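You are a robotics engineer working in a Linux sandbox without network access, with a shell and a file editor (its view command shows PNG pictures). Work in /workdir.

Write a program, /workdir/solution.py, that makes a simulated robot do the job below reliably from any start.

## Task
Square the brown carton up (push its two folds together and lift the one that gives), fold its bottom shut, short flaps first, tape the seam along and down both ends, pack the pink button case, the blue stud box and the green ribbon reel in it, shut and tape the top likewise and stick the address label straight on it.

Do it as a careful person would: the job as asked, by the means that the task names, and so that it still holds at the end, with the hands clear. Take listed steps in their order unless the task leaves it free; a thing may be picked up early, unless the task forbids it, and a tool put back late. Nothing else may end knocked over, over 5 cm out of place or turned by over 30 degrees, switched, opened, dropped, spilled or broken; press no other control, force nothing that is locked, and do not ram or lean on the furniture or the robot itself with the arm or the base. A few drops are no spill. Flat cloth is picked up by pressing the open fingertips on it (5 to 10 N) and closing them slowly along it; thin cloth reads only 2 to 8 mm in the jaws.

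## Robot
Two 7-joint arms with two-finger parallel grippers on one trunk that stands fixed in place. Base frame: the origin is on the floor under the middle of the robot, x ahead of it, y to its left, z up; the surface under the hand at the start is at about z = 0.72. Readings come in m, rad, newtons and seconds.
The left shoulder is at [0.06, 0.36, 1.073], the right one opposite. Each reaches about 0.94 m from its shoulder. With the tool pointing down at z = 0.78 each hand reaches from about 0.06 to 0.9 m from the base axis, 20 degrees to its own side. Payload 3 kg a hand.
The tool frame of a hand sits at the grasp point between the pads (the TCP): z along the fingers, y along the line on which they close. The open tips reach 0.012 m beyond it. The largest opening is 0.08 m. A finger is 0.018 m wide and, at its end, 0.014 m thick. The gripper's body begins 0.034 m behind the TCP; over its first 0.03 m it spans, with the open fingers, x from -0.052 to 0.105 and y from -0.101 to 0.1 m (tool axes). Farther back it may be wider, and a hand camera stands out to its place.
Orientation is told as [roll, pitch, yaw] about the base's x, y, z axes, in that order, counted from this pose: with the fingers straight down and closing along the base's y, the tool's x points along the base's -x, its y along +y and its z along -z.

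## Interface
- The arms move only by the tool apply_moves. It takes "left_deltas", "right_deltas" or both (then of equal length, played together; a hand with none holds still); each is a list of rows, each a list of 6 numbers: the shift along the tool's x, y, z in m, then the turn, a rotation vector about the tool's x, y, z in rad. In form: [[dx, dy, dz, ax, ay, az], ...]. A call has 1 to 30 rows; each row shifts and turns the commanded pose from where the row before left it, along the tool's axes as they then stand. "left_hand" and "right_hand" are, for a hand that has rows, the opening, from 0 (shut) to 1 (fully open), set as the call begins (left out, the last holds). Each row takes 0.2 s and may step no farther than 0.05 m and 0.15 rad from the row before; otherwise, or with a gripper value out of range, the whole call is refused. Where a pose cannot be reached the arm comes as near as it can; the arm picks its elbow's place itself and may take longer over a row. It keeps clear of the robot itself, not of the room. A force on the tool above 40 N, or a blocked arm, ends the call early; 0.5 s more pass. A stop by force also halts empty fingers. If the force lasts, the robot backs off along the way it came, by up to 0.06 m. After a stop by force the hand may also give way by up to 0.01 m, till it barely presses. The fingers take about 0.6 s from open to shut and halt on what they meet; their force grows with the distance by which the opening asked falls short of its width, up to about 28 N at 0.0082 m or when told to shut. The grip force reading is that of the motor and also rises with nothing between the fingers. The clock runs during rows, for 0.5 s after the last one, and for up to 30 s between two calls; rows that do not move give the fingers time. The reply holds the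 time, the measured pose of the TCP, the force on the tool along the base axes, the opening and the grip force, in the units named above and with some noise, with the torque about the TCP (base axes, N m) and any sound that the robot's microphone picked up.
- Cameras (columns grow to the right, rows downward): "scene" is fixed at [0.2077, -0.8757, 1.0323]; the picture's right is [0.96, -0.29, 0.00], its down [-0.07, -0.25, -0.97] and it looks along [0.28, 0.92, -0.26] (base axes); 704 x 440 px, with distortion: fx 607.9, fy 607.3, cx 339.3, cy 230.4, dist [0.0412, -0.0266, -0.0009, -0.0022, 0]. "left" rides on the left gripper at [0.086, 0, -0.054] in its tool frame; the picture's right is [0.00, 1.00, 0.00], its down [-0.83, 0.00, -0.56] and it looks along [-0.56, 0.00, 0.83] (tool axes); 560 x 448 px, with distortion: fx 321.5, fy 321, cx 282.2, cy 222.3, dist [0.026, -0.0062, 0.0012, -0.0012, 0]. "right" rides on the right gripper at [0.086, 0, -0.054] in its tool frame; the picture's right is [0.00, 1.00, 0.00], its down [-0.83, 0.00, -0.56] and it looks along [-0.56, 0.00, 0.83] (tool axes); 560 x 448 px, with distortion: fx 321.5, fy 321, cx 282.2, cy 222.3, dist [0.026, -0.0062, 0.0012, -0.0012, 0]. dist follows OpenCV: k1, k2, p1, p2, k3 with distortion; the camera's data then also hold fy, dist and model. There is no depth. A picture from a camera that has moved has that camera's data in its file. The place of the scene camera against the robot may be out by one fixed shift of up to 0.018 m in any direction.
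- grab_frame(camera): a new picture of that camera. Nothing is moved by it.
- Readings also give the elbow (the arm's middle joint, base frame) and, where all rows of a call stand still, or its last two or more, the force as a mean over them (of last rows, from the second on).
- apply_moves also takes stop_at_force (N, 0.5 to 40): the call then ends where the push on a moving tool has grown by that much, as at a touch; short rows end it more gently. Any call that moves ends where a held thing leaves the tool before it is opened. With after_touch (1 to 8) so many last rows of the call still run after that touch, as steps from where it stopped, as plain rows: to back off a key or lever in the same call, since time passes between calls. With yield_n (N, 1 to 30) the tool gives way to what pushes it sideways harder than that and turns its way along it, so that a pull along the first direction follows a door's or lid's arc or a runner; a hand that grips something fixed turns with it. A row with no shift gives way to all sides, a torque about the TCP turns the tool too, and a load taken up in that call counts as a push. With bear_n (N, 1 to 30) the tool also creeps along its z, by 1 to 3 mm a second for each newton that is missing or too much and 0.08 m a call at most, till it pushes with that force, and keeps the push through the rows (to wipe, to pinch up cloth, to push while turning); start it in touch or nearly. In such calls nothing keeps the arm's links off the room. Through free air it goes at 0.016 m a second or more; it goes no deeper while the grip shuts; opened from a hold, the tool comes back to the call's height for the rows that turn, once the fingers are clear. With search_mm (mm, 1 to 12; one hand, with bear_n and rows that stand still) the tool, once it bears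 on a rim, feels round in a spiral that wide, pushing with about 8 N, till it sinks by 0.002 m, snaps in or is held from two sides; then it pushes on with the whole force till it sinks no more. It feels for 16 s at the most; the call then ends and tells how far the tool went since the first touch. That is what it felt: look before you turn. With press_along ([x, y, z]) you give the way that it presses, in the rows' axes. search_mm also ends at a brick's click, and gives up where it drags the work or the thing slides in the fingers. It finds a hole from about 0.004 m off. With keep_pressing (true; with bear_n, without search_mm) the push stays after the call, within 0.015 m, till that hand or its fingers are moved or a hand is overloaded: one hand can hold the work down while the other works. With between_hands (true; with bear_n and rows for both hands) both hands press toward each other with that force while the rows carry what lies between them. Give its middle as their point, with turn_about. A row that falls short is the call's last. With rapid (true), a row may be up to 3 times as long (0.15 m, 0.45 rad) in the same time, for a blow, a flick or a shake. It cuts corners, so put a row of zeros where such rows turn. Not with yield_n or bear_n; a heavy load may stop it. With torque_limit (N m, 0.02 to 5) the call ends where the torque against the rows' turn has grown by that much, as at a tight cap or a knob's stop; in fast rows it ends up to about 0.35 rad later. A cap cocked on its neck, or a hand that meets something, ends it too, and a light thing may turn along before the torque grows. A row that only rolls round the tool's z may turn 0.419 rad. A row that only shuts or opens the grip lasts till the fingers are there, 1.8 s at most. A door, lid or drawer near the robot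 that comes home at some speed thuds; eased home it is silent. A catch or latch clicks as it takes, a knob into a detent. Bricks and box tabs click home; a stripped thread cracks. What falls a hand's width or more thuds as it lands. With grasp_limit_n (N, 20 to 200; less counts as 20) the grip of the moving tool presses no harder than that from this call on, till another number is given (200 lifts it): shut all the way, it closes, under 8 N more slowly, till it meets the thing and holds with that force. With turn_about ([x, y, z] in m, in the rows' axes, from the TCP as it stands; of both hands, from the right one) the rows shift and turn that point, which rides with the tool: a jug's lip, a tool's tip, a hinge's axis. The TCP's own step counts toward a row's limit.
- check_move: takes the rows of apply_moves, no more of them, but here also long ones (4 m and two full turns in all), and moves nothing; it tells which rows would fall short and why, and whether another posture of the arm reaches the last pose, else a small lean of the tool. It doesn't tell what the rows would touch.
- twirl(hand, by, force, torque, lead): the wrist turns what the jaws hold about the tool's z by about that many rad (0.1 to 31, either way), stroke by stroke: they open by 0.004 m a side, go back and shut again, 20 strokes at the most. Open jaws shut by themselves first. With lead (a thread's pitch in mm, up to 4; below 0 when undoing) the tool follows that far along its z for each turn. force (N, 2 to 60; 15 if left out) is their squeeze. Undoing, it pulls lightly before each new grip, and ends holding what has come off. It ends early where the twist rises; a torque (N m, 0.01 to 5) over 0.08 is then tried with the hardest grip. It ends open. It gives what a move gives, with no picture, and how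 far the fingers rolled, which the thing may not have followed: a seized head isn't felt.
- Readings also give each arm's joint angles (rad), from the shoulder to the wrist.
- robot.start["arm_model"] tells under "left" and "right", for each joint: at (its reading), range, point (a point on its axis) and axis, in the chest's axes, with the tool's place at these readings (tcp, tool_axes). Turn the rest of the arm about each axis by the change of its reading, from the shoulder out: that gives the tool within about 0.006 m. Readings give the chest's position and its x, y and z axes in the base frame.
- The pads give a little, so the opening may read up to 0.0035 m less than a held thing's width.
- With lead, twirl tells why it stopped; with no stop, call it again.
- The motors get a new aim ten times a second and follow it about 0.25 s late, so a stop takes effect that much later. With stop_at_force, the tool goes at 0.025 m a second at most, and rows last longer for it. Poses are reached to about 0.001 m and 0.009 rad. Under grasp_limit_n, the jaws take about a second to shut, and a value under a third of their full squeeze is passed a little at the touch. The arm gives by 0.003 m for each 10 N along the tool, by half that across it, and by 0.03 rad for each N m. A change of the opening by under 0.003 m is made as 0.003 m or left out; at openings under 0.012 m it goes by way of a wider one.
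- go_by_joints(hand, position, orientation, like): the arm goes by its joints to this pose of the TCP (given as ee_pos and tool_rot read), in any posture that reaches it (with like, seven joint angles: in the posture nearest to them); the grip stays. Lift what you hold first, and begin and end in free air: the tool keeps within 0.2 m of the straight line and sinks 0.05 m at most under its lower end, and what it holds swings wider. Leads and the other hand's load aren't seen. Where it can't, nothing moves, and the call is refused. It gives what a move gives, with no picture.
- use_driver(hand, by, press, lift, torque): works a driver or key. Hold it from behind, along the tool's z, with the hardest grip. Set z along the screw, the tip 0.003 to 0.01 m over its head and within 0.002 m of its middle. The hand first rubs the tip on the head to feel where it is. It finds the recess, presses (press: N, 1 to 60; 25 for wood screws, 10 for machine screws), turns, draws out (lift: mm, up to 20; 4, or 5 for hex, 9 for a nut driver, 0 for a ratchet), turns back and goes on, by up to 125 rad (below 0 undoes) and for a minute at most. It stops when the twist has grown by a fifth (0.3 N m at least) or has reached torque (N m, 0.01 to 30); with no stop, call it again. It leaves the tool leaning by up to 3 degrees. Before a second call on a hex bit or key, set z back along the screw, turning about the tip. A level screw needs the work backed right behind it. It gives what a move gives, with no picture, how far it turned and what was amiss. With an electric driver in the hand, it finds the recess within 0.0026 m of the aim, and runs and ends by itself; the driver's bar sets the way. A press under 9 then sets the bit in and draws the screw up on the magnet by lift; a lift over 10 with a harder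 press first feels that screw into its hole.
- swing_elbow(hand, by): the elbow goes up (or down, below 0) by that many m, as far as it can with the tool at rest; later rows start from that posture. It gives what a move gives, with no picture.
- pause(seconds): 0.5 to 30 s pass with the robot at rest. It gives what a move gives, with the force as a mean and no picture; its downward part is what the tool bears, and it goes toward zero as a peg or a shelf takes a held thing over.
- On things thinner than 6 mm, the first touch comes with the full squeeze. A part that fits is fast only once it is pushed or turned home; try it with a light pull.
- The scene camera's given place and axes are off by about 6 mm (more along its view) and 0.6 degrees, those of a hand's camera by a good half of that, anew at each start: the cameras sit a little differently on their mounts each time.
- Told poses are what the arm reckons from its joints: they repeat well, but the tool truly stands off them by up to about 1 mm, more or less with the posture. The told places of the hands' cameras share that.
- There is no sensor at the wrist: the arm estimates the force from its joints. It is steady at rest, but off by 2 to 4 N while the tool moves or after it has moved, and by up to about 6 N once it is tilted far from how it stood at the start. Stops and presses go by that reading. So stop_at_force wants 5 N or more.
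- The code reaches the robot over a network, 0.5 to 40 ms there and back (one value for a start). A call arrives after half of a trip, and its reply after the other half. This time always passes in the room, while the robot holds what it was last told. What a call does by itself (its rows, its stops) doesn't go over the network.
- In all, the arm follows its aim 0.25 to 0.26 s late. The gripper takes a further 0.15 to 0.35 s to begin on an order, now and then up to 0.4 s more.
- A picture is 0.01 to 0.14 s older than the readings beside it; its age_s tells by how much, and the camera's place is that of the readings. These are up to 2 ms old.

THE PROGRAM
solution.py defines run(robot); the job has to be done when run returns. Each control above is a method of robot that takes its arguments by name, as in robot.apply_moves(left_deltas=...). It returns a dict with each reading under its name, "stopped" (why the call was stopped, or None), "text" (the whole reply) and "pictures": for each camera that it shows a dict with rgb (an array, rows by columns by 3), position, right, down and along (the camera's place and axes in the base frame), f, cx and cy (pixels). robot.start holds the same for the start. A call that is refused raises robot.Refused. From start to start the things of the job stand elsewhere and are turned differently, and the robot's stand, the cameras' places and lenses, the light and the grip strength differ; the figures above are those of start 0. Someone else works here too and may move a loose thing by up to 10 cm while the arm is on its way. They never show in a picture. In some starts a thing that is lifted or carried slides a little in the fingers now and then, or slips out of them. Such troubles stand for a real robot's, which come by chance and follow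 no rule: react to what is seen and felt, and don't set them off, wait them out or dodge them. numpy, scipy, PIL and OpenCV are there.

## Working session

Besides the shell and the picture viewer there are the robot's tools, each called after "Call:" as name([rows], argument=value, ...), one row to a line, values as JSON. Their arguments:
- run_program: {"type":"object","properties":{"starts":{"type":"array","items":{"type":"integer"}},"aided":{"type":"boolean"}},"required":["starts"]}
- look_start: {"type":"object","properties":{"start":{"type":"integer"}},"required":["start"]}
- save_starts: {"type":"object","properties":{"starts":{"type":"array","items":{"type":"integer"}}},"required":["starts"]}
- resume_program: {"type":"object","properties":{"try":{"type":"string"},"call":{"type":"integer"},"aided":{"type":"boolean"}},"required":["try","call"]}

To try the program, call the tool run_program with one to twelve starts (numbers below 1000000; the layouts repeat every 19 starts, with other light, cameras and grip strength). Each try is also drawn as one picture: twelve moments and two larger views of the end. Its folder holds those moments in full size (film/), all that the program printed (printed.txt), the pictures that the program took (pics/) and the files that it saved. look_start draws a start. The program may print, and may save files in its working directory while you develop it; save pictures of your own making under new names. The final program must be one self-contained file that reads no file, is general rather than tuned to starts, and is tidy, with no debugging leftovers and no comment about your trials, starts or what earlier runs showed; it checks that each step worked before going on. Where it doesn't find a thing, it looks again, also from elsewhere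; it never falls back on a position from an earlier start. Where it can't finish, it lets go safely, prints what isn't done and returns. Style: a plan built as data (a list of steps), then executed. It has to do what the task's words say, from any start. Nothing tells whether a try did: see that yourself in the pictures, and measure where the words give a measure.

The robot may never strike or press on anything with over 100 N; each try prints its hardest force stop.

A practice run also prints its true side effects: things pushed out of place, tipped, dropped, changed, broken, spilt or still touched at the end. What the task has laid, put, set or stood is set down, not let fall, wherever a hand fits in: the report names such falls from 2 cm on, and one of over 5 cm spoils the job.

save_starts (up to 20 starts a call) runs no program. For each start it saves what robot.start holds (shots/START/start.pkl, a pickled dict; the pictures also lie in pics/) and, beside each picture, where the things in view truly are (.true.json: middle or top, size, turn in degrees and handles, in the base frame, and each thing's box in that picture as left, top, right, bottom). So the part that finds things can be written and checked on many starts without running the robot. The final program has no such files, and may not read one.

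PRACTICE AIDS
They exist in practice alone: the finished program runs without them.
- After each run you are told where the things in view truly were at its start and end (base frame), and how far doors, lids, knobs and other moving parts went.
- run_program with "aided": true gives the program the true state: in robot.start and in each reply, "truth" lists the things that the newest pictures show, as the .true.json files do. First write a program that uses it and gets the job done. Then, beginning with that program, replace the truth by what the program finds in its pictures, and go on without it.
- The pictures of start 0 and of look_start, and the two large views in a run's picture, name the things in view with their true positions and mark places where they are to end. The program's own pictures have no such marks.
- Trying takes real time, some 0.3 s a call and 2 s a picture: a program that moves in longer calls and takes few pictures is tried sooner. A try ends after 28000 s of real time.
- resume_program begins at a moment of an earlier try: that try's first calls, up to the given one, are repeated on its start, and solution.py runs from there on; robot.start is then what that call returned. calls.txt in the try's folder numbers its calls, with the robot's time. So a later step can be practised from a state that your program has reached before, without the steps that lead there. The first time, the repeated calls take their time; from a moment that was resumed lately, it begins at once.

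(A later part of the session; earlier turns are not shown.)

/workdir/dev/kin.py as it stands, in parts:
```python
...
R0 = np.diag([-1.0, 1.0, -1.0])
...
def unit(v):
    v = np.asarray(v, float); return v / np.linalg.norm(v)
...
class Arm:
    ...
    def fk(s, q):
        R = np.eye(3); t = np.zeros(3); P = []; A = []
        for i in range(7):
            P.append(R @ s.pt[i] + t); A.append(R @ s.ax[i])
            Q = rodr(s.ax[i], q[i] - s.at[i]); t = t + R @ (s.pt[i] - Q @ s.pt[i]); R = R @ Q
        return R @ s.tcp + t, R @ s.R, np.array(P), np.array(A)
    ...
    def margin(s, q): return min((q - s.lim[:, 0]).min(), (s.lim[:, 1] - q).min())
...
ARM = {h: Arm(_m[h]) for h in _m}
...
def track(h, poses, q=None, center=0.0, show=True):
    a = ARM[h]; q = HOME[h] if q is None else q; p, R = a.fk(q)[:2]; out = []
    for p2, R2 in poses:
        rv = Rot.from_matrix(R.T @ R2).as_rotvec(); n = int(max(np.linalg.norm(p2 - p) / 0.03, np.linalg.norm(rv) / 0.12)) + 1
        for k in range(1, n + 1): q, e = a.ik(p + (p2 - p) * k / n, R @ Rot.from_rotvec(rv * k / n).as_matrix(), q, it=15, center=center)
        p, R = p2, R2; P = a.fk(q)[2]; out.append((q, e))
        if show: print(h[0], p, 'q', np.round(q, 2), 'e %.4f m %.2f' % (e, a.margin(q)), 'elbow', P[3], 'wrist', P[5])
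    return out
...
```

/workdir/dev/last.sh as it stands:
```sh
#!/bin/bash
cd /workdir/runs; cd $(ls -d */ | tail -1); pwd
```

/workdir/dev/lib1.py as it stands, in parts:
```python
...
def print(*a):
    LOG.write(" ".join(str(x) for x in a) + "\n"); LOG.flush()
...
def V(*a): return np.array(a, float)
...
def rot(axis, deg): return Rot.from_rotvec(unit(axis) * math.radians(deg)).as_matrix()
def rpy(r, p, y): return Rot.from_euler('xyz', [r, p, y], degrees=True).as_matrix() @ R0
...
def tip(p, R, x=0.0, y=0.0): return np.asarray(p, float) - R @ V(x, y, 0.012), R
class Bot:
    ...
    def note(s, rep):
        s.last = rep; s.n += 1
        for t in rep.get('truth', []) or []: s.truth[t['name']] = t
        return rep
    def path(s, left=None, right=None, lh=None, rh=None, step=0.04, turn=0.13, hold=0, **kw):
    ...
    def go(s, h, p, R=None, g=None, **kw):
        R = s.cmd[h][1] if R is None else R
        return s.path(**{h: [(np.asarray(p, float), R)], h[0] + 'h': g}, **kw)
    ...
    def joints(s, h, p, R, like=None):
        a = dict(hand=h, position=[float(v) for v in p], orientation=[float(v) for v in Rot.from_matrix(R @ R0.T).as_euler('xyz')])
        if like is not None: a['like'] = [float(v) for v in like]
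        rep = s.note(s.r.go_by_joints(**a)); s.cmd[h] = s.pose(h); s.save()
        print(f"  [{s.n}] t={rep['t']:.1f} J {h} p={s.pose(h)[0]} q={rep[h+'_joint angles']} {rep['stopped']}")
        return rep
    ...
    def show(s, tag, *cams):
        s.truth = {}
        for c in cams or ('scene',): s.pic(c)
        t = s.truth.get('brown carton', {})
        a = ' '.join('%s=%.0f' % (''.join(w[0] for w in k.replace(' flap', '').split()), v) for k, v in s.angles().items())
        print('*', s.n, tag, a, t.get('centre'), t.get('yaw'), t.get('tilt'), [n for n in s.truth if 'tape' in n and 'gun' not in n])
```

Call:
run_program(starts=[8], aided=true)

```text
start 8: the program crashed; ended at 20 s after 14 calls; force stops 0; side effects: carton right is still touched; carton back is still touched; carton left is still touched; picture: runs/013_start8/film.png
truly, at the start (base frame, m): brown carton middle [0.363, -0.041, 0.722], turned -88.0 degrees; pink button case middle [0.306, 0.15, 0.735], turned 86.0 degrees; brown carton inside top [0.321, -0.042, 0.793], turned -88.0 degrees; blue stud box middle [0.434, 0.137, 0.736], turned -11.0 degrees; green ribbon reel middle [0.577, -0.101, 0.734], turned -7.0 degrees; address label middle [0.553, 0.198, 0.795], turned -106.0 degrees; label feeder middle [0.578, 0.191, 0.757], turned -106.0 degrees; brown carton back top flap middle [0.452, -0.177, 0.731], turned to 0.0 degrees (shut 90.0, open 0.0); leaflet middle [0.743, -0.11, 0.853], turned -90.0 degrees; brown carton back wall middle [0.368, -0.181, 0.731], turned to 178.0 degrees (shut 90.0, open 0.0); brown carton front top flap middle [0.447, -0.038, 0.722], turned to 0.0 degrees (shut 90.0, open 0.0); brown carton left top flap middle [0.441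, -0.003, 0.728], turned to 0.0 degrees (shut 90.0, open 0.0); red tape gun middle [0.467, -0.401, 0.749], turned 3.0 degrees; brown carton left wall middle [0.362, -0.006, 0.728], turned to 2.0 degrees (shut 90.0, open 0.0); brown carton back bottom flap middle [0.285, -0.184, 0.731], turned to 0.0 degrees (shut 90.0, open 0.0); brown carton front bottom flap middle [0.279, -0.044, 0.722], turned to 0.0 degrees (shut 90.0, open 0.0)
truly, at the end (base frame, m): pink button case middle [0.306, 0.15, 0.735], turned 86.0 degrees; blue stud box middle [0.434, 0.137, 0.736], turned -11.0 degrees; green ribbon reel middle [0.577, -0.101, 0.734], turned -7.0 degrees; address label middle [0.553, 0.198, 0.795], turned -106.0 degrees; brown carton right wall middle [0.368, -0.164, 0.792], turned to 78.0 degrees (shut 90.0, open 0.0); brown carton left bottom flap middle [0.28, 0.046, 0.793], turned to 0.0 degrees (shut 90.0, open 0.0); brown carton right bottom flap middle [0.288, -0.167, 0.792], turned to -0.0 degrees (shut 90.0, open 0.0); brown carton right top flap middle [0.448, -0.161, 0.792], turned to -0.0 degrees (shut 90.0, open 0.0); brown carton back wall middle [0.364, -0.072, 0.862], turned to 102.0 degrees (shut 90.0, open 0.0); brown carton back bottom flap middle [0.281, -0.075, 0.862], turned to 0.0 degrees (shut 90.0, open 0.0); brown carton back top flap middle [0.448, -0.068, 0.862], turned to 0.0 degrees (shut 90.0, open 0.0); brown carton front bottom flap middle [0.279, -0.046, 0.722], turned to 0.1 degrees (shut 90.0, open 0.0); label feeder middle [0.578, 0.191, 0.757], turned -106.0 degrees; red tape gun middle [0.467, -0.401, 0.749], turned 3.0 degrees; leaflet middle [0.743, -0.11, 0.853], turned -90.0 degrees; red thread cone middle [0.582, -0.518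, 0.774], turned -90.0 degrees
truly, parts that move: brown carton back top flap turns from 90 (shut) to 0 (open) degrees: 0 at the start, 0 to 0 on the way, 0 at the end; brown carton back wall turns from 90 (shut) to 0 (open) degrees: 178 at the start, 102 to 178 on the way, 102 at the end; brown carton front top flap turns from 90 (shut) to 0 (open) degrees: 0 at the start, 0 to 0.1 on the way, 0.1 at the end; brown carton left top flap turns from 90 (shut) to 0 (open) degrees: 0 at the start, 0 to 0 on the way, 0 at the end; brown carton left wall turns from 90 (shut) to 0 (open) degrees: 2 at the start, 2 to 78 on the way, 78 at the end; brown carton back bottom flap turns from 90 (shut) to 0 (open) degrees: 0 at the start, 0 to 0 on the way, 0 at the end; brown carton front bottom flap turns from 90 (shut) to 0 (open) degrees: 0 at the start, 0 to 0.1 on the way, 0.1 at the end; brown carton left bottom flap turns from 90 (shut) to 0 (open) degrees: 0 at the start, 0 to 0 on the way, 0 at the end
Traceback (most recent call last):
  File "solution.py", line 126, in run
    print(b.force('left'))
          ~~~~~~~^^^^^^^^
  File "solution.py", line 40, in force
    def force(s, h): return np.array(s.last[h + '_wrist_force'])
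                                     ~~~~~~^^^^^^^^^^^^^^^^^^^^
KeyError: 'left_wrist_force'
```

```bash
cd /workdir; cat $(bash dev/last.sh)/log.txt
```

```text
  [1] l p=0.358 0.084 0.750 e=0.1 -0.3 -0.3 0.1d F=2.0 -2.3 -2.4 g=0.048
  [1] r p=0.373 -0.309 0.749 e=-0.2 0.3 0.3 0.1d F=1.4 -1.4 -0.3 g=0.048
  [2] l p=0.358 0.085 0.735 e=0.1 0.1 0.3 0.0d F=1.5 -2.7 -0.1 g=0.048
  [2] r p=0.373 -0.309 0.737 e=-0.1 0.2 0.6 0.1d F=0.7 -0.8 1.3 g=0.048
  [3] l p=0.359 0.073 0.733 e=-0.2 6.9 0.8 0.6d F=0.8 17.1 5.8 g=0.048
  [3] r p=0.372 -0.298 0.737 e=-0.8 -7.4 1.2 0.7d F=2.6 -18.0 0.1 g=0.048
  [4] l p=0.358 0.077 0.734 e=-0.8 2.9 -1.1 0.3d F=0.6 5.1 -1.9 g=0.048
  [4] r p=0.372 -0.281 0.803 e=-0.4 -1.7 1.2 0.1d F=2.4 -8.5 0.3 g=0.048 q=0.32 0.09 -0.04 2.84 1.23 0.36 0.61
* 5 30 bb=0 bt=0 bw=158 fb=0 ft=0 lb=0 lt=0 lw=22 [0.362, -0.038, 0.728] -88.0 3 []
  [6] l p=0.358 0.076 0.735 e=-0.0 0.7 -1.4 0.3d F=1.7 2.0 -2.4 g=0.048
  [6] r p=0.371 -0.266 0.823 e=-0.4 0.1 0.9 0.0d F=1.6 -3.8 1.1 g=0.048 q=0.34 0.01 -0.03 2.87 1.13 0.37 0.76
* 7 40 bb=0 bt=0 bw=139 fb=0 ft=0 lb=0 lt=0 lw=41 [0.363, -0.041, 0.725] -88.0 1 []
  [8] l p=0.358 0.079 0.735 e=-0.0 0.9 -1.5 0.2d F=0.4 0.6 -1.3 g=0.048
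  [8] r p=0.370 -0.239 0.847 e=-0.6 -0.5 0.8 0.1d F=0.3 -5.6 0.1 g=0.048 q=0.37 -0.09 0.01 2.90 1.02 0.39 0.95
* 9 55 bb=0 bt=0 bw=126 fb=0 ft=0 lb=0 lt=0 lw=54 [0.363, -0.039, 0.725] -88.0 1 []
  [10] l p=0.358 0.079 0.736 e=-0.0 0.7 -1.3 0.2d F=0.3 -0.4 -1.1 g=0.048
  [10] r p=0.369 -0.206 0.864 e=-0.4 0.1 1.0 0.1d F=1.2 -2.2 0.8 g=0.048 q=0.40 -0.13 0.07 2.89 0.97 0.40 1.09
* 11 70 bb=0 bt=0 bw=109 fb=0 lb=0 lt=0 lw=71 rb=-0 rt=-0 rw=71 [0.363, -0.04, 0.725] -88.0 2 []
  [12] r p=0.368 -0.189 0.870 e=-1.0 -0.7 1.4 0.0d F=2.7 -5.7 0.5 g=0.048 q=0.42 -0.14 0.10 2.88 0.96 0.40 1.16
* 14 80 bb=0 bt=0 bw=102 fb=0 lb=0 lt=0 lw=78 rb=-0 rt=-0 rw=78 [0.363, -0.043, 0.722] -88.0 0 []
```

```bash
cd /workdir/dev; sed -i 's/s.last = rep; s.n += 1/s.last = {**s.last, **rep}; s.n += 1/' lib1.py
cat > e7.py <<'EOF'
def run(robot):
    b = Bot(robot, (13, 14))
    c = V(0.363, -0.041, 0.72); Rc = rot(Z, 2.2)
    W = lambda a, u, z: c + Rc @ V(a, u, z)
    def Rr(u, z, tilt): return tip(W(0, u, z), Rc @ rot(X, tilt) @ rpy(0, 0, -90), 0.009)
    def at(a, out=0):
        t = math.radians(a); sh = 0.078 * (math.cos(t) - math.cos(math.radians(76)))
        return Rr(-0.105 - 0.14 * math.cos(t) + sh - out, 0.0035 + 0.139 * math.sin(t), 20)
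    for a in (92, 103, 112, 120):
        b.path(left=[b.cmd['left']], right=[at(a)], step=0.004, hold=1); b.show(a, 'right', 'scene')
        p, R = b.cmd['right']
        b.path(right=[(p + V(0, -0.01, 0.005), R), (p + V(0, -0.07, 0.02), R)], step=0.008, hold=1); b.show('rel', 'right', 'scene')
        b.path(right=[(p + V(0, -0.09, -0.01), R), (p + V(0, -0.03, -0.003), R)], step=0.008)
EOF
cat lib1.py e7.py > ../solution.py
```

```text
(no output)
```

Call:
resume_program(try="013_start8", call=14, aided=true)

```text
start 8: the program ran to its end; ended at 53 s after 28 calls; force stops 0; side effects: none; picture: runs/014_start8/film.png
truly, at the start (base frame, m): brown carton middle [0.363, -0.041, 0.722], turned -88.0 degrees; pink button case middle [0.306, 0.15, 0.735], turned 86.0 degrees; brown carton inside top [0.321, -0.042, 0.793], turned -88.0 degrees; blue stud box middle [0.434, 0.137, 0.736], turned -11.0 degrees; green ribbon reel middle [0.577, -0.101, 0.734], turned -7.0 degrees; address label middle [0.553, 0.198, 0.795], turned -106.0 degrees; label feeder middle [0.578, 0.191, 0.757], turned -106.0 degrees; brown carton back top flap middle [0.452, -0.177, 0.731], turned to 0.0 degrees (shut 90.0, open 0.0); leaflet middle [0.743, -0.11, 0.853], turned -90.0 degrees; brown carton back wall middle [0.368, -0.181, 0.731], turned to 178.0 degrees (shut 90.0, open 0.0); brown carton front top flap middle [0.447, -0.038, 0.722], turned to 0.0 degrees (shut 90.0, open 0.0); brown carton left top flap middle [0.441, -0.003, 0.728], turned to 0.0 degrees (shut 90.0, open 0.0); red tape gun middle [0.467, -0.401, 0.749], turned 3.0 degrees; brown carton left wall middle [0.362, -0.006, 0.728], turned to 2.0 degrees (shut 90.0, open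 0.0); brown carton back bottom flap middle [0.285, -0.184, 0.731], turned to 0.0 degrees (shut 90.0, open 0.0); brown carton front bottom flap middle [0.279, -0.044, 0.722], turned to 0.0 degrees (shut 90.0, open 0.0)
truly, at the end (base frame, m): brown carton middle [0.363, -0.042, 0.722], turned -88.0 degrees; pink button case middle [0.306, 0.15, 0.735], turned 86.0 degrees; blue stud box middle [0.434, 0.137, 0.736], turned -11.0 degrees; green ribbon reel middle [0.577, -0.101, 0.734], turned -7.0 degrees; address label middle [0.553, 0.198, 0.795], turned -106.0 degrees; brown carton back wall middle [0.367, -0.158, 0.802], turned to 146.7 degrees (shut 90.0, open 0.0); brown carton back bottom flap middle [0.284, -0.162, 0.802], turned to 0.0 degrees (shut 90.0, open 0.0); brown carton back top flap middle [0.451, -0.155, 0.802], turned to 0.0 degrees (shut 90.0, open 0.0); brown carton left bottom flap middle [0.281, 0.003, 0.764], turned to 0.0 degrees (shut 90.0, open 0.0); brown carton right bottom flap middle [0.29, -0.209, 0.76], turned to -0.0 degrees (shut 90.0, open 0.0); brown carton front bottom flap middle [0.279, -0.045, 0.722], turned to 0.1 degrees (shut 90.0, open 0.0); label feeder middle [0.578, 0.191, 0.757], turned -106.0 degrees; red tape gun middle [0.467, -0.401, 0.749], turned 3.0 degrees; leaflet middle [0.743, -0.11, 0.853], turned -90.0 degrees
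truly, parts that move: brown carton back top flap turns from 90 (shut) to 0 (open) degrees: 0 at the start, 0 to 0 on the way, 0 at the end; brown carton back wall turns from 90 (shut) to 0 (open) degrees: 178 at the start, 92.2 to 178 on the way, 146.7 at the end; brown carton front top flap turns from 90 (shut) to 0 (open) degrees: 0 at the start, 0 to 0.1 on the way, 0.1 at the end; brown carton left top flap turns from 90 (shut) to 0 (open) degrees: 0 at the start, 0 to 0 on the way, 0 at the end; brown carton left wall turns from 90 (shut) to 0 (open) degrees: 2 at the start, 2 to 78 on the way, 33.3 at the end; brown carton back bottom flap turns from 90 (shut) to 0 (open) degrees: 0 at the start, 0 to 0 on the way, 0 at the end; brown carton front bottom flap turns from 90 (shut) to 0 (open) degrees: 0 at the start, 0 to 0.1 on the way, 0.1 at the end; brown carton left bottom flap turns from 90 (shut) to 0 (open) degrees: 0 at the start, 0 to 0 on the way, 0 at the end
```

```bash
cd /workdir; cat $(bash dev/last.sh)/log.txt
```

```text
  [15] l p=0.359 0.081 0.737 e=0.6 2.9 0.1 1.1d F=-1.1 7.0 1.6 g=0.048
  [15] r p=0.368 -0.176 0.873 e=-0.2 -1.3 2.6 0.2d F=1.0 -7.0 3.7 g=0.048 q=0.43 -0.14 0.12 2.87 0.96 0.39 1.19
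* 17 92 bb=0 bt=0 bw=92 fb=0 lb=0 rb=-0 rt=-0 rw=88 None None None []
  [18] r p=0.367 -0.245 0.892 e=-0.8 0.6 1.1 0.1d F=2.2 -0.3 -0.6 g=0.048 q=0.29 -0.29 0.03 2.95 0.76 0.51 1.17
* 20 rel bb=0 bt=0 bw=147 fb=0 lb=0 rb=-0 [0.363, -0.042, 0.722] -88.0 0 []
  [21] r p=0.367 -0.205 0.869 e=-0.7 -0.0 1.1 0.2d F=0.6 -3.1 -1.4 g=0.048 q=0.40 -0.16 0.07 2.90 0.95 0.41 1.12
  [22] l p=0.358 0.078 0.736 e=-0.1 0.5 -1.1 0.3d F=1.6 -1.5 0.2 g=0.048
  [22] r p=0.367 -0.163 0.869 e=-0.8 0.1 1.6 0.1d F=1.8 -0.1 0.7 g=0.048 q=0.46 -0.11 0.14 2.85 1.00 0.37 1.19
* 24 103 bb=0 bt=0 bw=147 fb=0 ft=0 lb=0 lt=0 lw=33 rb=-0 [0.363, -0.042, 0.722] -88.0 0 []
  [25] r p=0.367 -0.233 0.889 e=-0.6 0.3 2.0 0.1d F=2.1 -0.7 0.0 g=0.048 q=0.31 -0.27 0.04 2.94 0.80 0.49 1.17
* 27 rel bb=0 bt=0 bw=147 fb=0 lb=0 rb=-0 [0.363, -0.042, 0.722] -88.0 0 []
  [28] r p=0.366 -0.194 0.866 e=-1.3 -0.1 2.2 0.1d F=3.0 -1.4 -0.1 g=0.048 q=0.42 -0.13 0.09 2.88 0.98 0.39 1.12
  [29] l p=0.358 0.078 0.736 e=-0.1 0.5 -1.1 0.3d F=1.3 -2.0 -1.8 g=0.048
  [29] r p=0.366 -0.153 0.862 e=-0.9 1.0 1.6 0.1d F=0.6 -0.7 0.8 g=0.048
* 31 112 bb=0 bt=0 bw=147 fb=0 ft=0 lb=0 lt=0 lw=33 rb=-0 [0.363, -0.042, 0.722] -88.0 0 []
  [32] r p=0.366 -0.223 0.882 e=-1.4 0.9 1.5 0.1d F=1.9 0.1 0.9 g=0.048 q=0.39 -0.24 0.01 2.94 0.83 0.45 1.17
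* 34 rel bb=0 bt=0 bw=147 fb=0 lb=0 rb=-0 [0.363, -0.042, 0.722] -88.0 0 []
  [35] r p=0.366 -0.184 0.859 e=-1.0 0.2 1.6 0.1d F=1.5 -0.5 -0.4 g=0.048 q=0.49 -0.09 0.06 2.87 1.03 0.36 1.11
  [36] l p=0.358 0.078 0.736 e=-0.1 0.5 -1.1 0.3d F=-0.2 -3.2 -2.4 g=0.048
  [36] r p=0.365 -0.146 0.854 e=-1.7 0.8 2.0 0.1d F=-0.4 -1.2 0.9 g=0.048
* 38 120 bb=0 bt=0 bw=147 fb=0 ft=0 lb=0 lt=0 lw=33 rb=-0 [0.363, -0.042, 0.722] -88.0 0 []
  [39] r p=0.365 -0.216 0.874 e=-1.8 0.6 2.3 0.1d F=1.7 -0.1 -0.2 g=0.048 q=0.41 -0.20 0.02 2.92 0.89 0.43 1.14
* 41 rel bb=0 bt=0 bw=147 fb=0 lb=0 rb=-0 [0.363, -0.042, 0.722] -88.0 0 []
  [42] r p=0.366 -0.176 0.851 e=-1.4 0.5 1.7 0.1d F=0.3 -1.2 -0.7 g=0.048 q=0.51 -0.05 0.07 2.85 1.09 0.34 1.07
```

```bash
cd /workdir/dev; cat > e7.py <<'EOF'
def run(robot):
    b = Bot(robot, (14, 17))
    c = V(0.363, -0.041, 0.72); Rc = rot(Z, 2.2)
    W = lambda a, u, z: c + Rc @ V(a, u, z)
    def Rr(u, z, tilt): return tip(W(0, u, z), Rc @ rot(X, tilt) @ rpy(0, 0, -90), 0.009)
    def at(a, out=0):
        t = math.radians(a); sh = 0.078 * (math.cos(t) - math.cos(math.radians(76)))
        return Rr(-0.105 - 0.14 * math.cos(t) + sh - out, 0.0035 + 0.137 * math.sin(t), 20)
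    for a in (98, 104, 112, 120):
        b.path(left=[b.cmd['left']], right=[at(a)], step=0.004, hold=1); b.show(a, 'right', 'scene')
    p, R = b.cmd['right']
    b.path(right=[(p + V(0, -0.02, 0.015), R)], step=0.004, hold=1); b.show('rel', 'right', 'scene')
    b.path(right=[(p + V(0, -0.05, 0.03), R)], step=0.004, hold=1); b.show('rel', 'right', 'scene')
    b.path(right=[(p + V(0, -0.1, 0.05), R)], step=0.008, hold=1); b.show('rel', 'right', 'scene')
EOF
cat lib1.py e7.py > ../solution.py
```

```text
(no output)
```

Call:
resume_program(try="014_start8", call=17, aided=true)

```text
start 8: the program ran to its end; ended at 33 s after 21 calls; force stops 0; side effects: none; picture: runs/015_start8/film.png
truly, at the start (base frame, m): brown carton middle [0.363, -0.041, 0.722], turned -88.0 degrees; pink button case middle [0.306, 0.15, 0.735], turned 86.0 degrees; brown carton inside top [0.321, -0.042, 0.793], turned -88.0 degrees; blue stud box middle [0.434, 0.137, 0.736], turned -11.0 degrees; green ribbon reel middle [0.577, -0.101, 0.734], turned -7.0 degrees; address label middle [0.553, 0.198, 0.795], turned -106.0 degrees; label feeder middle [0.578, 0.191, 0.757], turned -106.0 degrees; brown carton back top flap middle [0.452, -0.177, 0.731], turned to 0.0 degrees (shut 90.0, open 0.0); leaflet middle [0.743, -0.11, 0.853], turned -90.0 degrees; brown carton back wall middle [0.368, -0.181, 0.731], turned to 178.0 degrees (shut 90.0, open 0.0); brown carton front top flap middle [0.447, -0.038, 0.722], turned to 0.0 degrees (shut 90.0, open 0.0); brown carton left top flap middle [0.441, -0.003, 0.728], turned to 0.0 degrees (shut 90.0, open 0.0); red tape gun middle [0.467, -0.401, 0.749], turned 3.0 degrees; brown carton left wall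 middle [0.362, -0.006, 0.728], turned to 2.0 degrees (shut 90.0, open 0.0); brown carton back bottom flap middle [0.285, -0.184, 0.731], turned to 0.0 degrees (shut 90.0, open 0.0); brown carton front bottom flap middle [0.279, -0.044, 0.722], turned to 0.0 degrees (shut 90.0, open 0.0)
truly, at the end (base frame, m): brown carton middle [0.363, -0.081, 0.722], turned -88.0 degrees; pink button case middle [0.306, 0.15, 0.735], turned 86.0 degrees; blue stud box middle [0.434, 0.137, 0.736], turned -11.0 degrees; green ribbon reel middle [0.577, -0.101, 0.734], turned -7.0 degrees; address label middle [0.553, 0.198, 0.795], turned -106.0 degrees; brown carton left wall middle [0.36, -0.001, 0.789], turned to 67.9 degrees (shut 90.0, open 0.0); brown carton right wall middle [0.368, -0.214, 0.788], turned to 67.9 degrees (shut 90.0, open 0.0); brown carton back wall middle [0.365, -0.133, 0.855], turned to 112.1 degrees (shut 90.0, open 0.0); brown carton left top flap middle [0.44, 0.003, 0.789], turned to 0.0 degrees (shut 90.0, open 0.0); brown carton left bottom flap middle [0.28, -0.004, 0.789], turned to 0.0 degrees (shut 90.0, open 0.0); brown carton right bottom flap middle [0.288, -0.217, 0.788], turned to -0.0 degrees (shut 90.0, open 0.0); brown carton right top flap middle [0.448, -0.211, 0.788], turned to -0.0 degrees (shut 90.0, open 0.0); brown carton back bottom flap middle [0.281, -0.137, 0.855], turned to 0.0 degrees (shut 90.0, open 0.0); brown carton back top flap middle [0.449, -0.13, 0.855], turned to 0.0 degrees (shut 90.0, open 0.0); brown carton front top flap middle [0.447, -0.078, 0.722], turned to 0.1 degrees (shut 90.0, open 0.0); brown carton front bottom flap middle [0.279, -0.084, 0.722], turned to 0.1 degrees (shut 90.0, open 0.0)
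truly, parts that move: brown carton back top flap turns from 90 (shut) to 0 (open) degrees: 0 at the start, 0 to 0 on the way, 0 at the end; brown carton back wall turns from 90 (shut) to 0 (open) degrees: 178 at the start, 52.7 to 178 on the way, 112.1 at the end; brown carton front top flap turns from 90 (shut) to 0 (open) degrees: 0 at the start, 0 to 0.1 on the way, 0.1 at the end; brown carton left top flap turns from 90 (shut) to 0 (open) degrees: 0 at the start, 0 to 0 on the way, 0 at the end; brown carton left wall turns from 90 (shut) to 0 (open) degrees: 2 at the start, 2 to 127.3 on the way, 67.9 at the end; brown carton back bottom flap turns from 90 (shut) to 0 (open) degrees: 0 at the start, 0 to 0 on the way, 0 at the end; brown carton front bottom flap turns from 90 (shut) to 0 (open) degrees: 0 at the start, 0 to 0.1 on the way, 0.1 at the end; brown carton right wall turns from 90 (shut) to 0 (open) degrees: 78 at the start, 67.9 to 127.3 on the way, 67.9 at the end
```

```bash
cd /workdir; cat $(bash dev/last.sh)/log.txt
```

```text
  [18] l p=0.359 0.082 0.737 e=0.6 4.6 -0.2 1.6d F=-1.2 13.4 -1.2 g=0.048
  [18] r p=0.369 -0.170 0.873 e=0.7 -1.6 5.7 0.2d F=1.5 -10.2 14.7 g=0.048 q=0.44 -0.13 0.13 2.86 0.97 0.39 1.20
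* 20 98 bb=0 bt=0 bw=89 fb=0 ft=0 lb=0 lt=0 lw=91 rb=-0 rt=-0 rw=91 [0.364, -0.055, 0.722] -88.0 0 []
  [21] l p=0.358 0.082 0.736 e=0.1 3.8 -1.1 1.3d F=0.0 12.7 -1.3 g=0.048
  [21] r p=0.369 -0.164 0.872 e=1.1 -1.9 7.6 0.3d F=0.7 -7.0 19.0 g=0.048 q=0.45 -0.12 0.13 2.85 0.99 0.38 1.20
* 23 104 bb=0 bt=0 bw=83 fb=0 ft=0 lb=0 lt=0 lw=97 rb=-0 rt=-0 rw=97 [0.364, -0.064, 0.722] -88.0 0 []
  [24] l p=0.358 0.079 0.736 e=-0.0 1.1 -1.2 0.3d F=0.8 1.9 -3.3 g=0.048
  [24] r p=0.368 -0.153 0.864 e=0.6 1.1 5.1 0.4d F=2.3 1.0 11.0 g=0.048
* 26 112 bb=0 bt=0 bw=66 fb=0 ft=0 lb=0 lt=0 lw=114 rb=-0 rt=-0 rw=114 [0.364, -0.089, 0.724] -88.0 2 []
  [27] l p=0.358 0.079 0.736 e=-0.0 1.1 -1.1 0.5d F=1.4 2.5 -1.2 g=0.048
  [27] r p=0.367 -0.147 0.853 e=0.2 -0.4 2.2 0.3d F=0.9 -3.2 4.0 g=0.048
* 29 120 bb=0 bt=0 bw=53 ft=0 lb=0 lt=0 lw=127 rb=-0 rt=-0 rw=127 [0.364, -0.106, 0.73] -88.0 4 []
  [30] r p=0.367 -0.166 0.867 e=-0.3 0.2 1.8 0.1d F=1.4 -0.4 1.7 g=0.048 q=0.45 -0.10 0.13 2.85 1.01 0.37 1.18
* 32 rel bb=0 bt=0 bw=71 fb=0 ft=0 lb=0 lt=0 lw=109 rb=-0 rt=-0 rw=109 [0.364, -0.094, 0.722] -88.0 0 []
  [33] r p=0.367 -0.196 0.882 e=0.2 0.4 1.5 0.1d F=0.8 0.0 0.8 g=0.048 q=0.39 -0.20 0.10 2.90 0.89 0.43 1.20
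* 35 rel bb=0 bt=0 bw=111 fb=0 ft=0 lb=0 lt=0 lw=69 rb=-0 [0.363, -0.081, 0.722] -88.0 0 []
  [36] r p=0.367 -0.246 0.902 e=-0.4 0.4 1.3 0.1d F=1.4 1.1 0.0 g=0.048 q=0.26 -0.34 0.04 2.96 0.72 0.55 1.20
* 38 rel bb=0 bt=0 bw=112 fb=0 ft=0 lb=0 lt=0 lw=68 rb=-0 rt=-0 rw=68 [0.363, -0.081, 0.722] -88.0 0 []
```

```bash
cd /workdir/dev; cat > e7.py <<'EOF'
def run(robot):
    b = Bot(robot, (15, 26))
    pl, Rl = b.cmd['left']; p, R = b.cmd['right']
    b.path(left=[(pl + V(0, 0.05, 0.03), Rl), (pl + V(0, 0.14, 0.06), Rl), (pl + V(0, 0.16, 0.25), Rl)], step=0.01); b.show('left off', 'right', 'scene')
    t0 = p + R @ V(0.009, 0, 0.012); print(t0)
    def arc(a): return t0 + V(0, -0.5 * 0.14 * (math.cos(math.radians(a)) - math.cos(math.radians(114))), 0) + V(0, 0, 0.72 + 0.0035 + 0.0035 + 0.14 * math.sin(math.radians(a)) + 0.007 - t0[2])
    b.path(right=[tip(arc(a), R, 0.009) for a in (120, 125, 130)], step=0.004); b.show(130, 'right', 'scene')
    b.path(right=[tip(arc(a), R, 0.009) for a in (135, 140, 148)], step=0.004); b.show(148, 'right', 'scene')
    b.path(right=[tip(arc(a), R, 0.009) for a in (140, 130, 120, 110, 100)] + [tip(arc(90) + Z * 0.02, R, 0.009)], step=0.006); b.show('rel', 'right', 'scene')
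    b.go('right', b.cmd['right'][0] + V(0, -0.05, 0.06)); b.show('rel', 'right', 'scene')
    b.note(robot.pause(seconds=20)); b.show('later', 'right', 'scene')
EOF
cat lib1.py e7.py > ../solution.py
```

```text
(no output)
```

Call:
resume_program(try="015_start8", call=26, aided=true)

```text
start 8: the program ran to its end; ended at 65 s after 19 calls; force stops 0; side effects: none; picture: runs/016_start8/film.png
truly, at the start (base frame, m): brown carton middle [0.363, -0.041, 0.722], turned -88.0 degrees; pink button case middle [0.306, 0.15, 0.735], turned 86.0 degrees; brown carton inside top [0.321, -0.042, 0.793], turned -88.0 degrees; blue stud box middle [0.434, 0.137, 0.736], turned -11.0 degrees; green ribbon reel middle [0.577, -0.101, 0.734], turned -7.0 degrees; address label middle [0.553, 0.198, 0.795], turned -106.0 degrees; label feeder middle [0.578, 0.191, 0.757], turned -106.0 degrees; brown carton back top flap middle [0.452, -0.177, 0.731], turned to 0.0 degrees (shut 90.0, open 0.0); leaflet middle [0.743, -0.11, 0.853], turned -90.0 degrees; brown carton back wall middle [0.368, -0.181, 0.731], turned to 178.0 degrees (shut 90.0, open 0.0); brown carton front top flap middle [0.447, -0.038, 0.722], turned to 0.0 degrees (shut 90.0, open 0.0); brown carton left top flap middle [0.441, -0.003, 0.728], turned to 0.0 degrees (shut 90.0, open 0.0); red tape gun middle [0.467, -0.401, 0.749], turned 3.0 degrees; brown carton left wall middle [0.362, -0.006, 0.728], turned to 2.0 degrees (shut 90.0, open 0.0); brown carton back bottom flap middle [0.285, -0.184, 0.731], turned to 0.0 degrees (shut 90.0, open 0.0); brown carton front bottom flap middle [0.279, -0.044, 0.722], turned to 0.0 degrees (shut 90.0, open 0.0)
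truly, at the end (base frame, m): brown carton middle [0.362, -0.052, 0.722], turned -88.0 degrees; pink button case middle [0.301, 0.167, 0.735], turned 93.0 degrees; blue stud box middle [0.436, 0.146, 0.736], turned -21.0 degrees; green ribbon reel middle [0.577, -0.101, 0.734], turned -7.0 degrees; address label middle [0.553, 0.198, 0.795], turned -106.0 degrees; brown carton right wall middle [0.367, -0.172, 0.792], turned to 79.2 degrees (shut 90.0, open 0.0); brown carton back wall middle [0.363, -0.078, 0.863], turned to 100.8 degrees (shut 90.0, open 0.0); brown carton right bottom flap middle [0.287, -0.175, 0.792], turned to -0.0 degrees (shut 90.0, open 0.0); brown carton right top flap middle [0.446, -0.169, 0.792], turned to -0.0 degrees (shut 90.0, open 0.0); brown carton back bottom flap middle [0.279, -0.082, 0.863], turned to 0.0 degrees (shut 90.0, open 0.0); brown carton back top flap middle [0.446, -0.075, 0.863], turned to 0.0 degrees (shut 90.0, open 0.0); brown carton left wall middle [0.358, 0.041, 0.793], turned to 79.2 degrees (shut 90.0, open 0.0); brown carton left top flap middle [0.438, 0.045, 0.793], turned to 0.0 degrees (shut 90.0, open 0.0); brown carton left bottom flap middle [0.278, 0.038, 0.793], turned to 0.0 degrees (shut 90.0, open 0.0); red tape gun middle [0.467, -0.401, 0.749], turned 3.0 degrees; brown carton front bottom flap middle [0.278, -0.056, 0.722], turned to 0.1 degrees (shut 90.0, open 0.0)
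truly, parts that move: brown carton back top flap turns from 90 (shut) to 0 (open) degrees: 0 at the start, 0 to 0 on the way, 0 at the end; brown carton back wall turns from 90 (shut) to 0 (open) degrees: 178 at the start, 47.4 to 178 on the way, 100.8 at the end; brown carton front top flap turns from 90 (shut) to 0 (open) degrees: 0 at the start, 0 to 0.1 on the way, 0.1 at the end; brown carton left top flap turns from 90 (shut) to 0 (open) degrees: 0 at the start, 0 to 0 on the way, 0 at the end; brown carton left wall turns from 90 (shut) to 0 (open) degrees: 2 at the start, 2 to 132.6 on the way, 79.2 at the end; brown carton back bottom flap turns from 90 (shut) to 0 (open) degrees: 0 at the start, 0 to 0 on the way, 0 at the end; brown carton front bottom flap turns from 90 (shut) to 0 (open) degrees: 0 at the start, 0 to 0.1 on the way, 0.1 at the end; brown carton right wall turns from 90 (shut) to 0 (open) degrees: 78 at the start, 78 to 132.6 on the way, 79.2 at the end
```

```bash
cd /workdir; cat $(bash dev/last.sh)/log.txt
```

```text
  [28] l p=0.358 0.239 0.987 e=-0.8 1.2 0.4 0.3d F=-0.4 -2.2 -0.5 g=0.048 q=-2.20 0.90 2.28 2.96 -0.39 0.77 -0.99
* 30 left off bb=0 bt=0 bw=66 fb=0 ft=0 lb=0 lt=0 lw=114 rb=-0 rt=-0 rw=114 [0.364, -0.089, 0.722] -88.0 0 []
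[ 0.3669 -0.1416  0.8505]
  [31] r p=0.367 -0.138 0.851 e=-0.4 0.1 1.8 0.1d F=1.7 -0.5 2.2 g=0.048
* 33 130 bb=0 bt=0 bw=61 fb=0 ft=0 lb=0 lt=0 lw=119 rb=-0 rt=-0 rw=119 [0.364, -0.081, 0.722] -88.0 0 []
  [34] r p=0.367 -0.123 0.818 e=-0.4 0.2 1.5 0.2d F=1.1 -1.2 2.3 g=0.048
* 36 148 bb=0 bt=0 bw=47 fb=0 ft=0 lt=0 lw=133 rb=-0 rt=-0 rw=133 [0.363, -0.08, 0.722] -88.0 0 []
  [37] r p=0.367 -0.182 0.903 e=-0.2 0.6 1.3 0.1d F=1.2 -1.1 -0.6 g=0.048 q=0.38 -0.27 0.13 2.90 0.81 0.49 1.31
* 39 rel bb=0 bt=0 bw=101 fb=0 ft=0 lb=0 lt=0 lw=79 rb=-0 rt=-0 rw=79 [0.362, -0.052, 0.722] -88.0 0 []
  [40] r p=0.367 -0.232 0.963 e=-0.3 0.7 0.8 0.2d F=1.3 0.0 0.7 g=0.048 q=0.25 -0.54 0.04 2.93 0.56 0.74 1.40
* 42 rel bb=0 bt=0 bw=101 fb=0 lb=0 lt=0 lw=79 rb=-0 rt=-0 rw=79 [0.362, -0.052, 0.722] -88.0 0 []
* 45 later bb=0 bt=0 bw=101 fb=0 lb=0 lt=0 lw=79 rb=-0 rt=-0 rw=79 [0.362, -0.052, 0.722] -88.0 0 []
```

```bash
cd /workdir/dev; cat > e7.py <<'EOF'
def run(robot):
    b = Bot(robot, (16, 42))
    c = V(0.362, -0.052, 0.72); Rc = rot(Z, 2.2)
    W = lambda a, u, z: c + Rc @ V(a, u, z)
    R = Rc @ rpy(0, 0, -90)
    def arc(a, dz=0, sh=0):
        t = math.radians(a); return tip(W(0, -0.06 - 0.14 * math.cos(t) + sh, 0.007 + 0.14 * math.sin(t) + dz), R)
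    b.joints('left', V(0.5, 0.25, 1.0), rpy(0, 0, 0), like=[0.3, 0, 0, 2.3, 0, 0.8, 0.3])
    b.path(right=[arc(79, 0.06), arc(79, 0.005)], hold=1)
    b.path(right=[arc(79, -0.002)], step=0.003, hold=1); b.show(79, 'right', 'scene')
    b.path(right=[arc(a, -0.002) for a in (85, 90, 95, 100)], step=0.005, hold=1); b.show(100, 'right', 'scene')
    b.path(right=[arc(a, -0.002) for a in (110, 120)], step=0.005, hold=1); b.show(120, 'right', 'scene')
    b.path(right=[arc(130, 0, -0.02), arc(144, 0, -0.04)], step=0.005, hold=1); b.show(144, 'right', 'scene')
    b.path(right=[arc(a, 0, -0.04) for a in (135, 120, 105)] + [arc(90, 0.02, -0.04), arc(90, 0.08, -0.04)], step=0.008, hold=1); b.show('rel', 'right', 'scene')
EOF
cat lib1.py e7.py > ../solution.py
```

```text
(no output)
```

Call:
resume_program(try="016_start8", call=42, aided=true)

```text
start 8: the program ran to its end; ended at 67 s after 17 calls; force stops 1, the hardest at 52 N; side effects: none; picture: runs/017_start8/film.png
truly, at the start (base frame, m): brown carton middle [0.363, -0.041, 0.722], turned -88.0 degrees; pink button case middle [0.306, 0.15, 0.735], turned 86.0 degrees; brown carton inside top [0.321, -0.042, 0.793], turned -88.0 degrees; blue stud box middle [0.434, 0.137, 0.736], turned -11.0 degrees; green ribbon reel middle [0.577, -0.101, 0.734], turned -7.0 degrees; address label middle [0.553, 0.198, 0.795], turned -106.0 degrees; label feeder middle [0.578, 0.191, 0.757], turned -106.0 degrees; brown carton back top flap middle [0.452, -0.177, 0.731], turned to 0.0 degrees (shut 90.0, open 0.0); leaflet middle [0.743, -0.11, 0.853], turned -90.0 degrees; brown carton back wall middle [0.368, -0.181, 0.731], turned to 178.0 degrees (shut 90.0, open 0.0); brown carton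 front top flap middle [0.447, -0.038, 0.722], turned to 0.0 degrees (shut 90.0, open 0.0); brown carton left top flap middle [0.441, -0.003, 0.728], turned to 0.0 degrees (shut 90.0, open 0.0); red tape gun middle [0.467, -0.401, 0.749], turned 3.0 degrees; brown carton left wall middle [0.362, -0.006, 0.728], turned to 2.0 degrees (shut 90.0, open 0.0); brown carton back bottom flap middle [0.285, -0.184, 0.731], turned to 0.0 degrees (shut 90.0, open 0.0); brown carton front bottom flap middle [0.279, -0.044, 0.722], turned to 0.0 degrees (shut 90.0, open 0.0)
truly, at the end (base frame, m): brown carton middle [0.364, -0.1, 0.722], turned -87.0 degrees; pink button case middle [0.301, 0.167, 0.735], turned 93.0 degrees; blue stud box middle [0.436, 0.146, 0.736], turned -21.0 degrees; green ribbon reel middle [0.577, -0.101, 0.734], turned -7.0 degrees; address label middle [0.553, 0.198, 0.795], turned -106.0 degrees; brown carton back wall middle [0.364, -0.109, 0.865], turned to 93.7 degrees (shut 90.0, open 0.0); brown carton back bottom flap middle [0.281, -0.113, 0.865], turned to 0.0 degrees (shut 90.0, open 0.0); brown carton back top flap middle [0.448, -0.105, 0.865], turned to 0.0 degrees (shut 90.0, open 0.0); brown carton right wall middle [0.369, -0.211, 0.793], turned to 86.3 degrees (shut 90.0, open 0.0); brown carton right bottom flap middle [0.289, -0.215, 0.793], turned to -0.0 degrees (shut 90.0, open 0.0); brown carton left wall middle [0.359, 0.002, 0.794], turned to 86.3 degrees (shut 90.0, open 0.0); brown carton left bottom flap middle [0.279, -0.001, 0.794], turned to -0.0 degrees (shut 90.0, open 0.0); brown carton left top flap middle [0.439, 0.006, 0.794], turned to -0.0 degrees (shut 90.0, open 0.0); brown carton front bottom flap middle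 [0.28, -0.104, 0.722], turned to 0.1 degrees (shut 90.0, open 0.0); brown carton front top flap middle [0.448, -0.096, 0.722], turned to 0.2 degrees (shut 90.0, open 0.0); label feeder middle [0.578, 0.191, 0.757], turned -106.0 degrees
truly, parts that move: brown carton back top flap turns from 90 (shut) to 0 (open) degrees: 0 at the start, 0 to 0 on the way, 0 at the end; brown carton back wall turns from 90 (shut) to 0 (open) degrees: 178 at the start, 45 to 178 on the way, 93.7 at the end; brown carton front top flap turns from 90 (shut) to 0 (open) degrees: 0 at the start, 0 to 0.2 on the way, 0.2 at the end; brown carton left top flap turns from 90 (shut) to 0 (open) degrees: 0 at the start, 0 to 0 on the way, -0 at the end; brown carton left wall turns from 90 (shut) to 0 (open) degrees: 2 at the start, 2 to 135 on the way, 86.3 at the end; brown carton back bottom flap turns from 90 (shut) to 0 (open) degrees: 0 at the start, 0 to 0 on the way, 0 at the end; brown carton front bottom flap turns from 90 (shut) to 0 (open) degrees: 0 at the start, 0 to 0.1 on the way, 0.1 at the end; brown carton right wall turns from 90 (shut) to 0 (open) degrees: 113.8 at the start, 79.1 to 135 on the way, 86.3 at the end
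```

```bash
cd /workdir; cat $(bash dev/last.sh)/log.txt
```

```text
  [43] t=50.0 J left p=[0.5004 0.2502 1.0002] q=[0.225, -0.185, 0.019, 2.477, 0.003, 0.85, 0.246] None
  [44] r p=0.365 -0.137 0.883 e=-0.3 1.2 1.2 0.3d F=-0.6 -0.3 0.8 g=0.048 q=0.13 -0.14 0.54 2.79 0.15 0.47 2.06
  [45] r p=0.365 -0.138 0.877 e=-0.1 1.1 2.9 0.2d F=-0.9 -1.8 4.0 g=0.048 q=0.12 -0.12 0.54 2.80 0.13 0.45 2.07
* 47 79 bb=0 bt=0 bw=101 fb=0 ft=0 lb=0 lt=0 lw=79 rb=-0 rw=79 [0.362, -0.052, 0.722] -88.0 0 []
  [48] r p=0.363 -0.086 0.877 e=0.0 1.8 2.6 0.2d F=-1.4 1.4 8.0 g=0.048 q=-0.65 -0.13 1.43 2.69 0.28 0.48 2.07
* 50 100 bb=0 bt=0 bw=80 fb=0 ft=0 lb=0 lt=0 lw=100 rb=-0 rw=100 [0.362, -0.052, 0.722] -88.0 0 []
  [51] r p=0.362 -0.041 0.860 e=-0.0 1.1 1.9 0.1d F=1.6 0.3 3.7 g=0.048
* 53 120 bb=0 bt=0 bw=60 fb=0 ft=0 lb=-0 lt=-0 lw=120 rb=-0 [0.362, -0.053, 0.722] -88.0 0 []
  STOP 54 stopped in row 9 (right hand): the force on the tool passed its limit at 52 N (the reading
  [54] r p=0.361 -0.040 0.838 e=0.0 0.0 0.0 0.0d F=-0.1 1.0 3.0 g=0.048
* 56 144 bb=0 bt=0 bw=45 fb=0 ft=0 lb=-0 lt=-0 lw=135 rb=-0 rt=-0 rw=135 [0.363, -0.081, 0.722] -87.0 0 []
  [57] r p=0.366 -0.152 0.958 e=0.7 -0.2 -1.4 0.2d F=1.0 -0.1 -0.4 g=0.048
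* 59 rel bb=0 bt=0 bw=94 fb=0 ft=0 lb=-0 lt=-0 lw=86 rb=-0 rw=86 [0.364, -0.1, 0.722] -87.0 0 []
```

```bash
cd /workdir/dev; cat > k1.py <<'EOF'
from kin import *
import sys
def gun_tool(o, Rg, psi, gx=-0.182):
    return o + Rg @ V(gx, 0.033, 0), Rg @ rot(Y, -psi) @ R0
def tape(c, gam, top, psi):
    Rz = rot(Z, 90 - gam)   # travel -x turned
    up = lambda b: Rz @ rot(Y, b) @ rot(X, 90)
    P = lambda s, z: V(c[0], c[1], z) + Rz @ V(s, 0, 0)
    return [gun_tool(P(0.121, top + 0.05), up(90), psi), gun_tool(P(0.121, top - 0.05), up(115), psi), gun_tool(P(0.11, top + 0.012), up(115), psi), gun_tool(P(0, top + 0.012), up(80), psi),
            gun_tool(P(-0.11, top + 0.012), up(30), psi), gun_tool(P(-0.121, top - 0.05), up(30), psi), gun_tool(P(-0.121, top - 0.05), up(60), psi)]
for lx, ly in ((0.73, -0.11), (0.84, -0.31), (0.73, -0.31)):
  for gam in (0, 25, 45):
    for psi in (0, 25):
      for top in (0.82,):
        c = V(lx - 0.30, ly)
        ps = tape(c, gam, top, psi)
        o = track('right', [(V(0.5, -0.35, 1.05), rpy(0, 0, 0))] + ps, show=False, center=0.03)[1:]
        a = ARM['right']
        W = np.array([a.fk(q)[2][5] for q, e in o])
        # clearance of wrist point to the leaflet plane
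        n = unit([-0.265, 0, 0.193]); cl = (W - V(lx - 0.096, 0, 0.72)) @ n
        Q = np.array([q for q, e in o])
        print(lx, ly, 'gam', gam, 'psi', psi, 'err %.3f' % max(e for q, e in o), 'margin %.2f' % min(a.margin(q) for q, e in o), 'leaf %.3f' % cl.min(), 'q5', Q[:, 4].min().round(2), Q[:, 4].max().round(2), 'q6', Q[:, 5].min().round(2), Q[:, 5].max().round(2), 'q7', Q[:, 6].min().round(2), Q[:, 6].max().round(2), 'q4', Q[:, 3].max().round(2))
EOF
python3 k1.py
```

```text
0.73 -0.11 gam 0 psi 0 err 0.000 margin 0.41 leaf 0.148 q5 -0.07 0.91 q6 2.21 2.38 q7 -0.95 1.34 q4 1.75
0.73 -0.11 gam 0 psi 25 err 0.000 margin 0.58 leaf 0.206 q5 0.25 0.55 q6 1.92 2.25 q7 -0.98 1.15 q4 1.98
0.73 -0.11 gam 25 psi 0 err 0.000 margin 0.51 leaf 0.109 q5 0.28 1.1 q6 1.95 2.15 q7 -0.97 1.37 q4 2.25
0.73 -0.11 gam 25 psi 25 err 0.000 margin 0.57 leaf 0.164 q5 0.52 0.77 q6 1.71 2.07 q7 -0.99 1.32 q4 2.45
0.73 -0.11 gam 45 psi 0 err 0.000 margin 0.40 leaf 0.107 q5 0.56 1.24 q6 1.75 1.95 q7 -1.0 1.32 q4 2.64
0.73 -0.11 gam 45 psi 25 err 0.000 margin 0.15 leaf 0.147 q5 0.71 0.94 q6 1.5 1.86 q7 -0.98 1.36 q4 2.88
0.84 -0.31 gam 0 psi 0 err 0.006 margin 0.19 leaf 0.147 q5 -0.88 0.6 q6 2.6 2.83 q7 -1.37 1.38 q4 1.07
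0.84 -0.31 gam 0 psi 25 err 0.000 margin 0.51 leaf 0.203 q5 -0.05 0.32 q6 2.22 2.54 q7 -1.1 0.76 q4 1.42
0.84 -0.31 gam 25 psi 0 err 0.029 margin 0.10 leaf 0.122 q5 -0.3 0.95 q6 2.29 2.52 q7 -0.44 1.75 q4 1.52
0.84 -0.31 gam 25 psi 25 err 1.127 margin 0.00 leaf 0.133 q5 0.05 2.86 q6 -0.58 3.12 q7 -3.65 2.08 q4 1.12
0.84 -0.31 gam 45 psi 0 err 0.025 margin 0.17 leaf 0.125 q5 -0.08 1.11 q6 1.96 2.3 q7 -0.35 1.79 q4 2.01
0.84 -0.31 gam 45 psi 25 err 1.243 margin 0.00 leaf 0.169 q5 0.14 1.95 q6 2.04 3.12 q7 0.81 2.08 q4 1.22
0.73 -0.31 gam 0 psi 0 err 0.000 margin 0.67 leaf 0.148 q5 -0.44 0.56 q6 2.26 2.45 q7 -1.27 0.85 q4 1.74
0.73 -0.31 gam 0 psi 25 err 0.000 margin 0.92 leaf 0.199 q5 -0.05 0.33 q6 1.98 2.21 q7 -1.23 0.76 q4 1.95
0.73 -0.31 gam 25 psi 0 err 0.000 margin 0.78 leaf 0.114 q5 -0.11 0.87 q6 2.09 2.34 q7 -1.14 1.04 q4 1.99
0.73 -0.31 gam 25 psi 25 err 0.000 margin 0.85 leaf 0.176 q5 0.19 0.59 q6 1.87 2.08 q7 -1.16 0.95 q4 2.19
0.73 -0.31 gam 45 psi 0 err 0.000 margin 0.72 leaf 0.106 q5 0.13 1.07 q6 1.93 2.21 q7 -1.13 1.12 q4 2.31
0.73 -0.31 gam 45 psi 25 err 0.000 margin 0.55 leaf 0.152 q5 0.34 0.77 q6 1.74 2.01 q7 -1.13 1.08 q4 2.49
```

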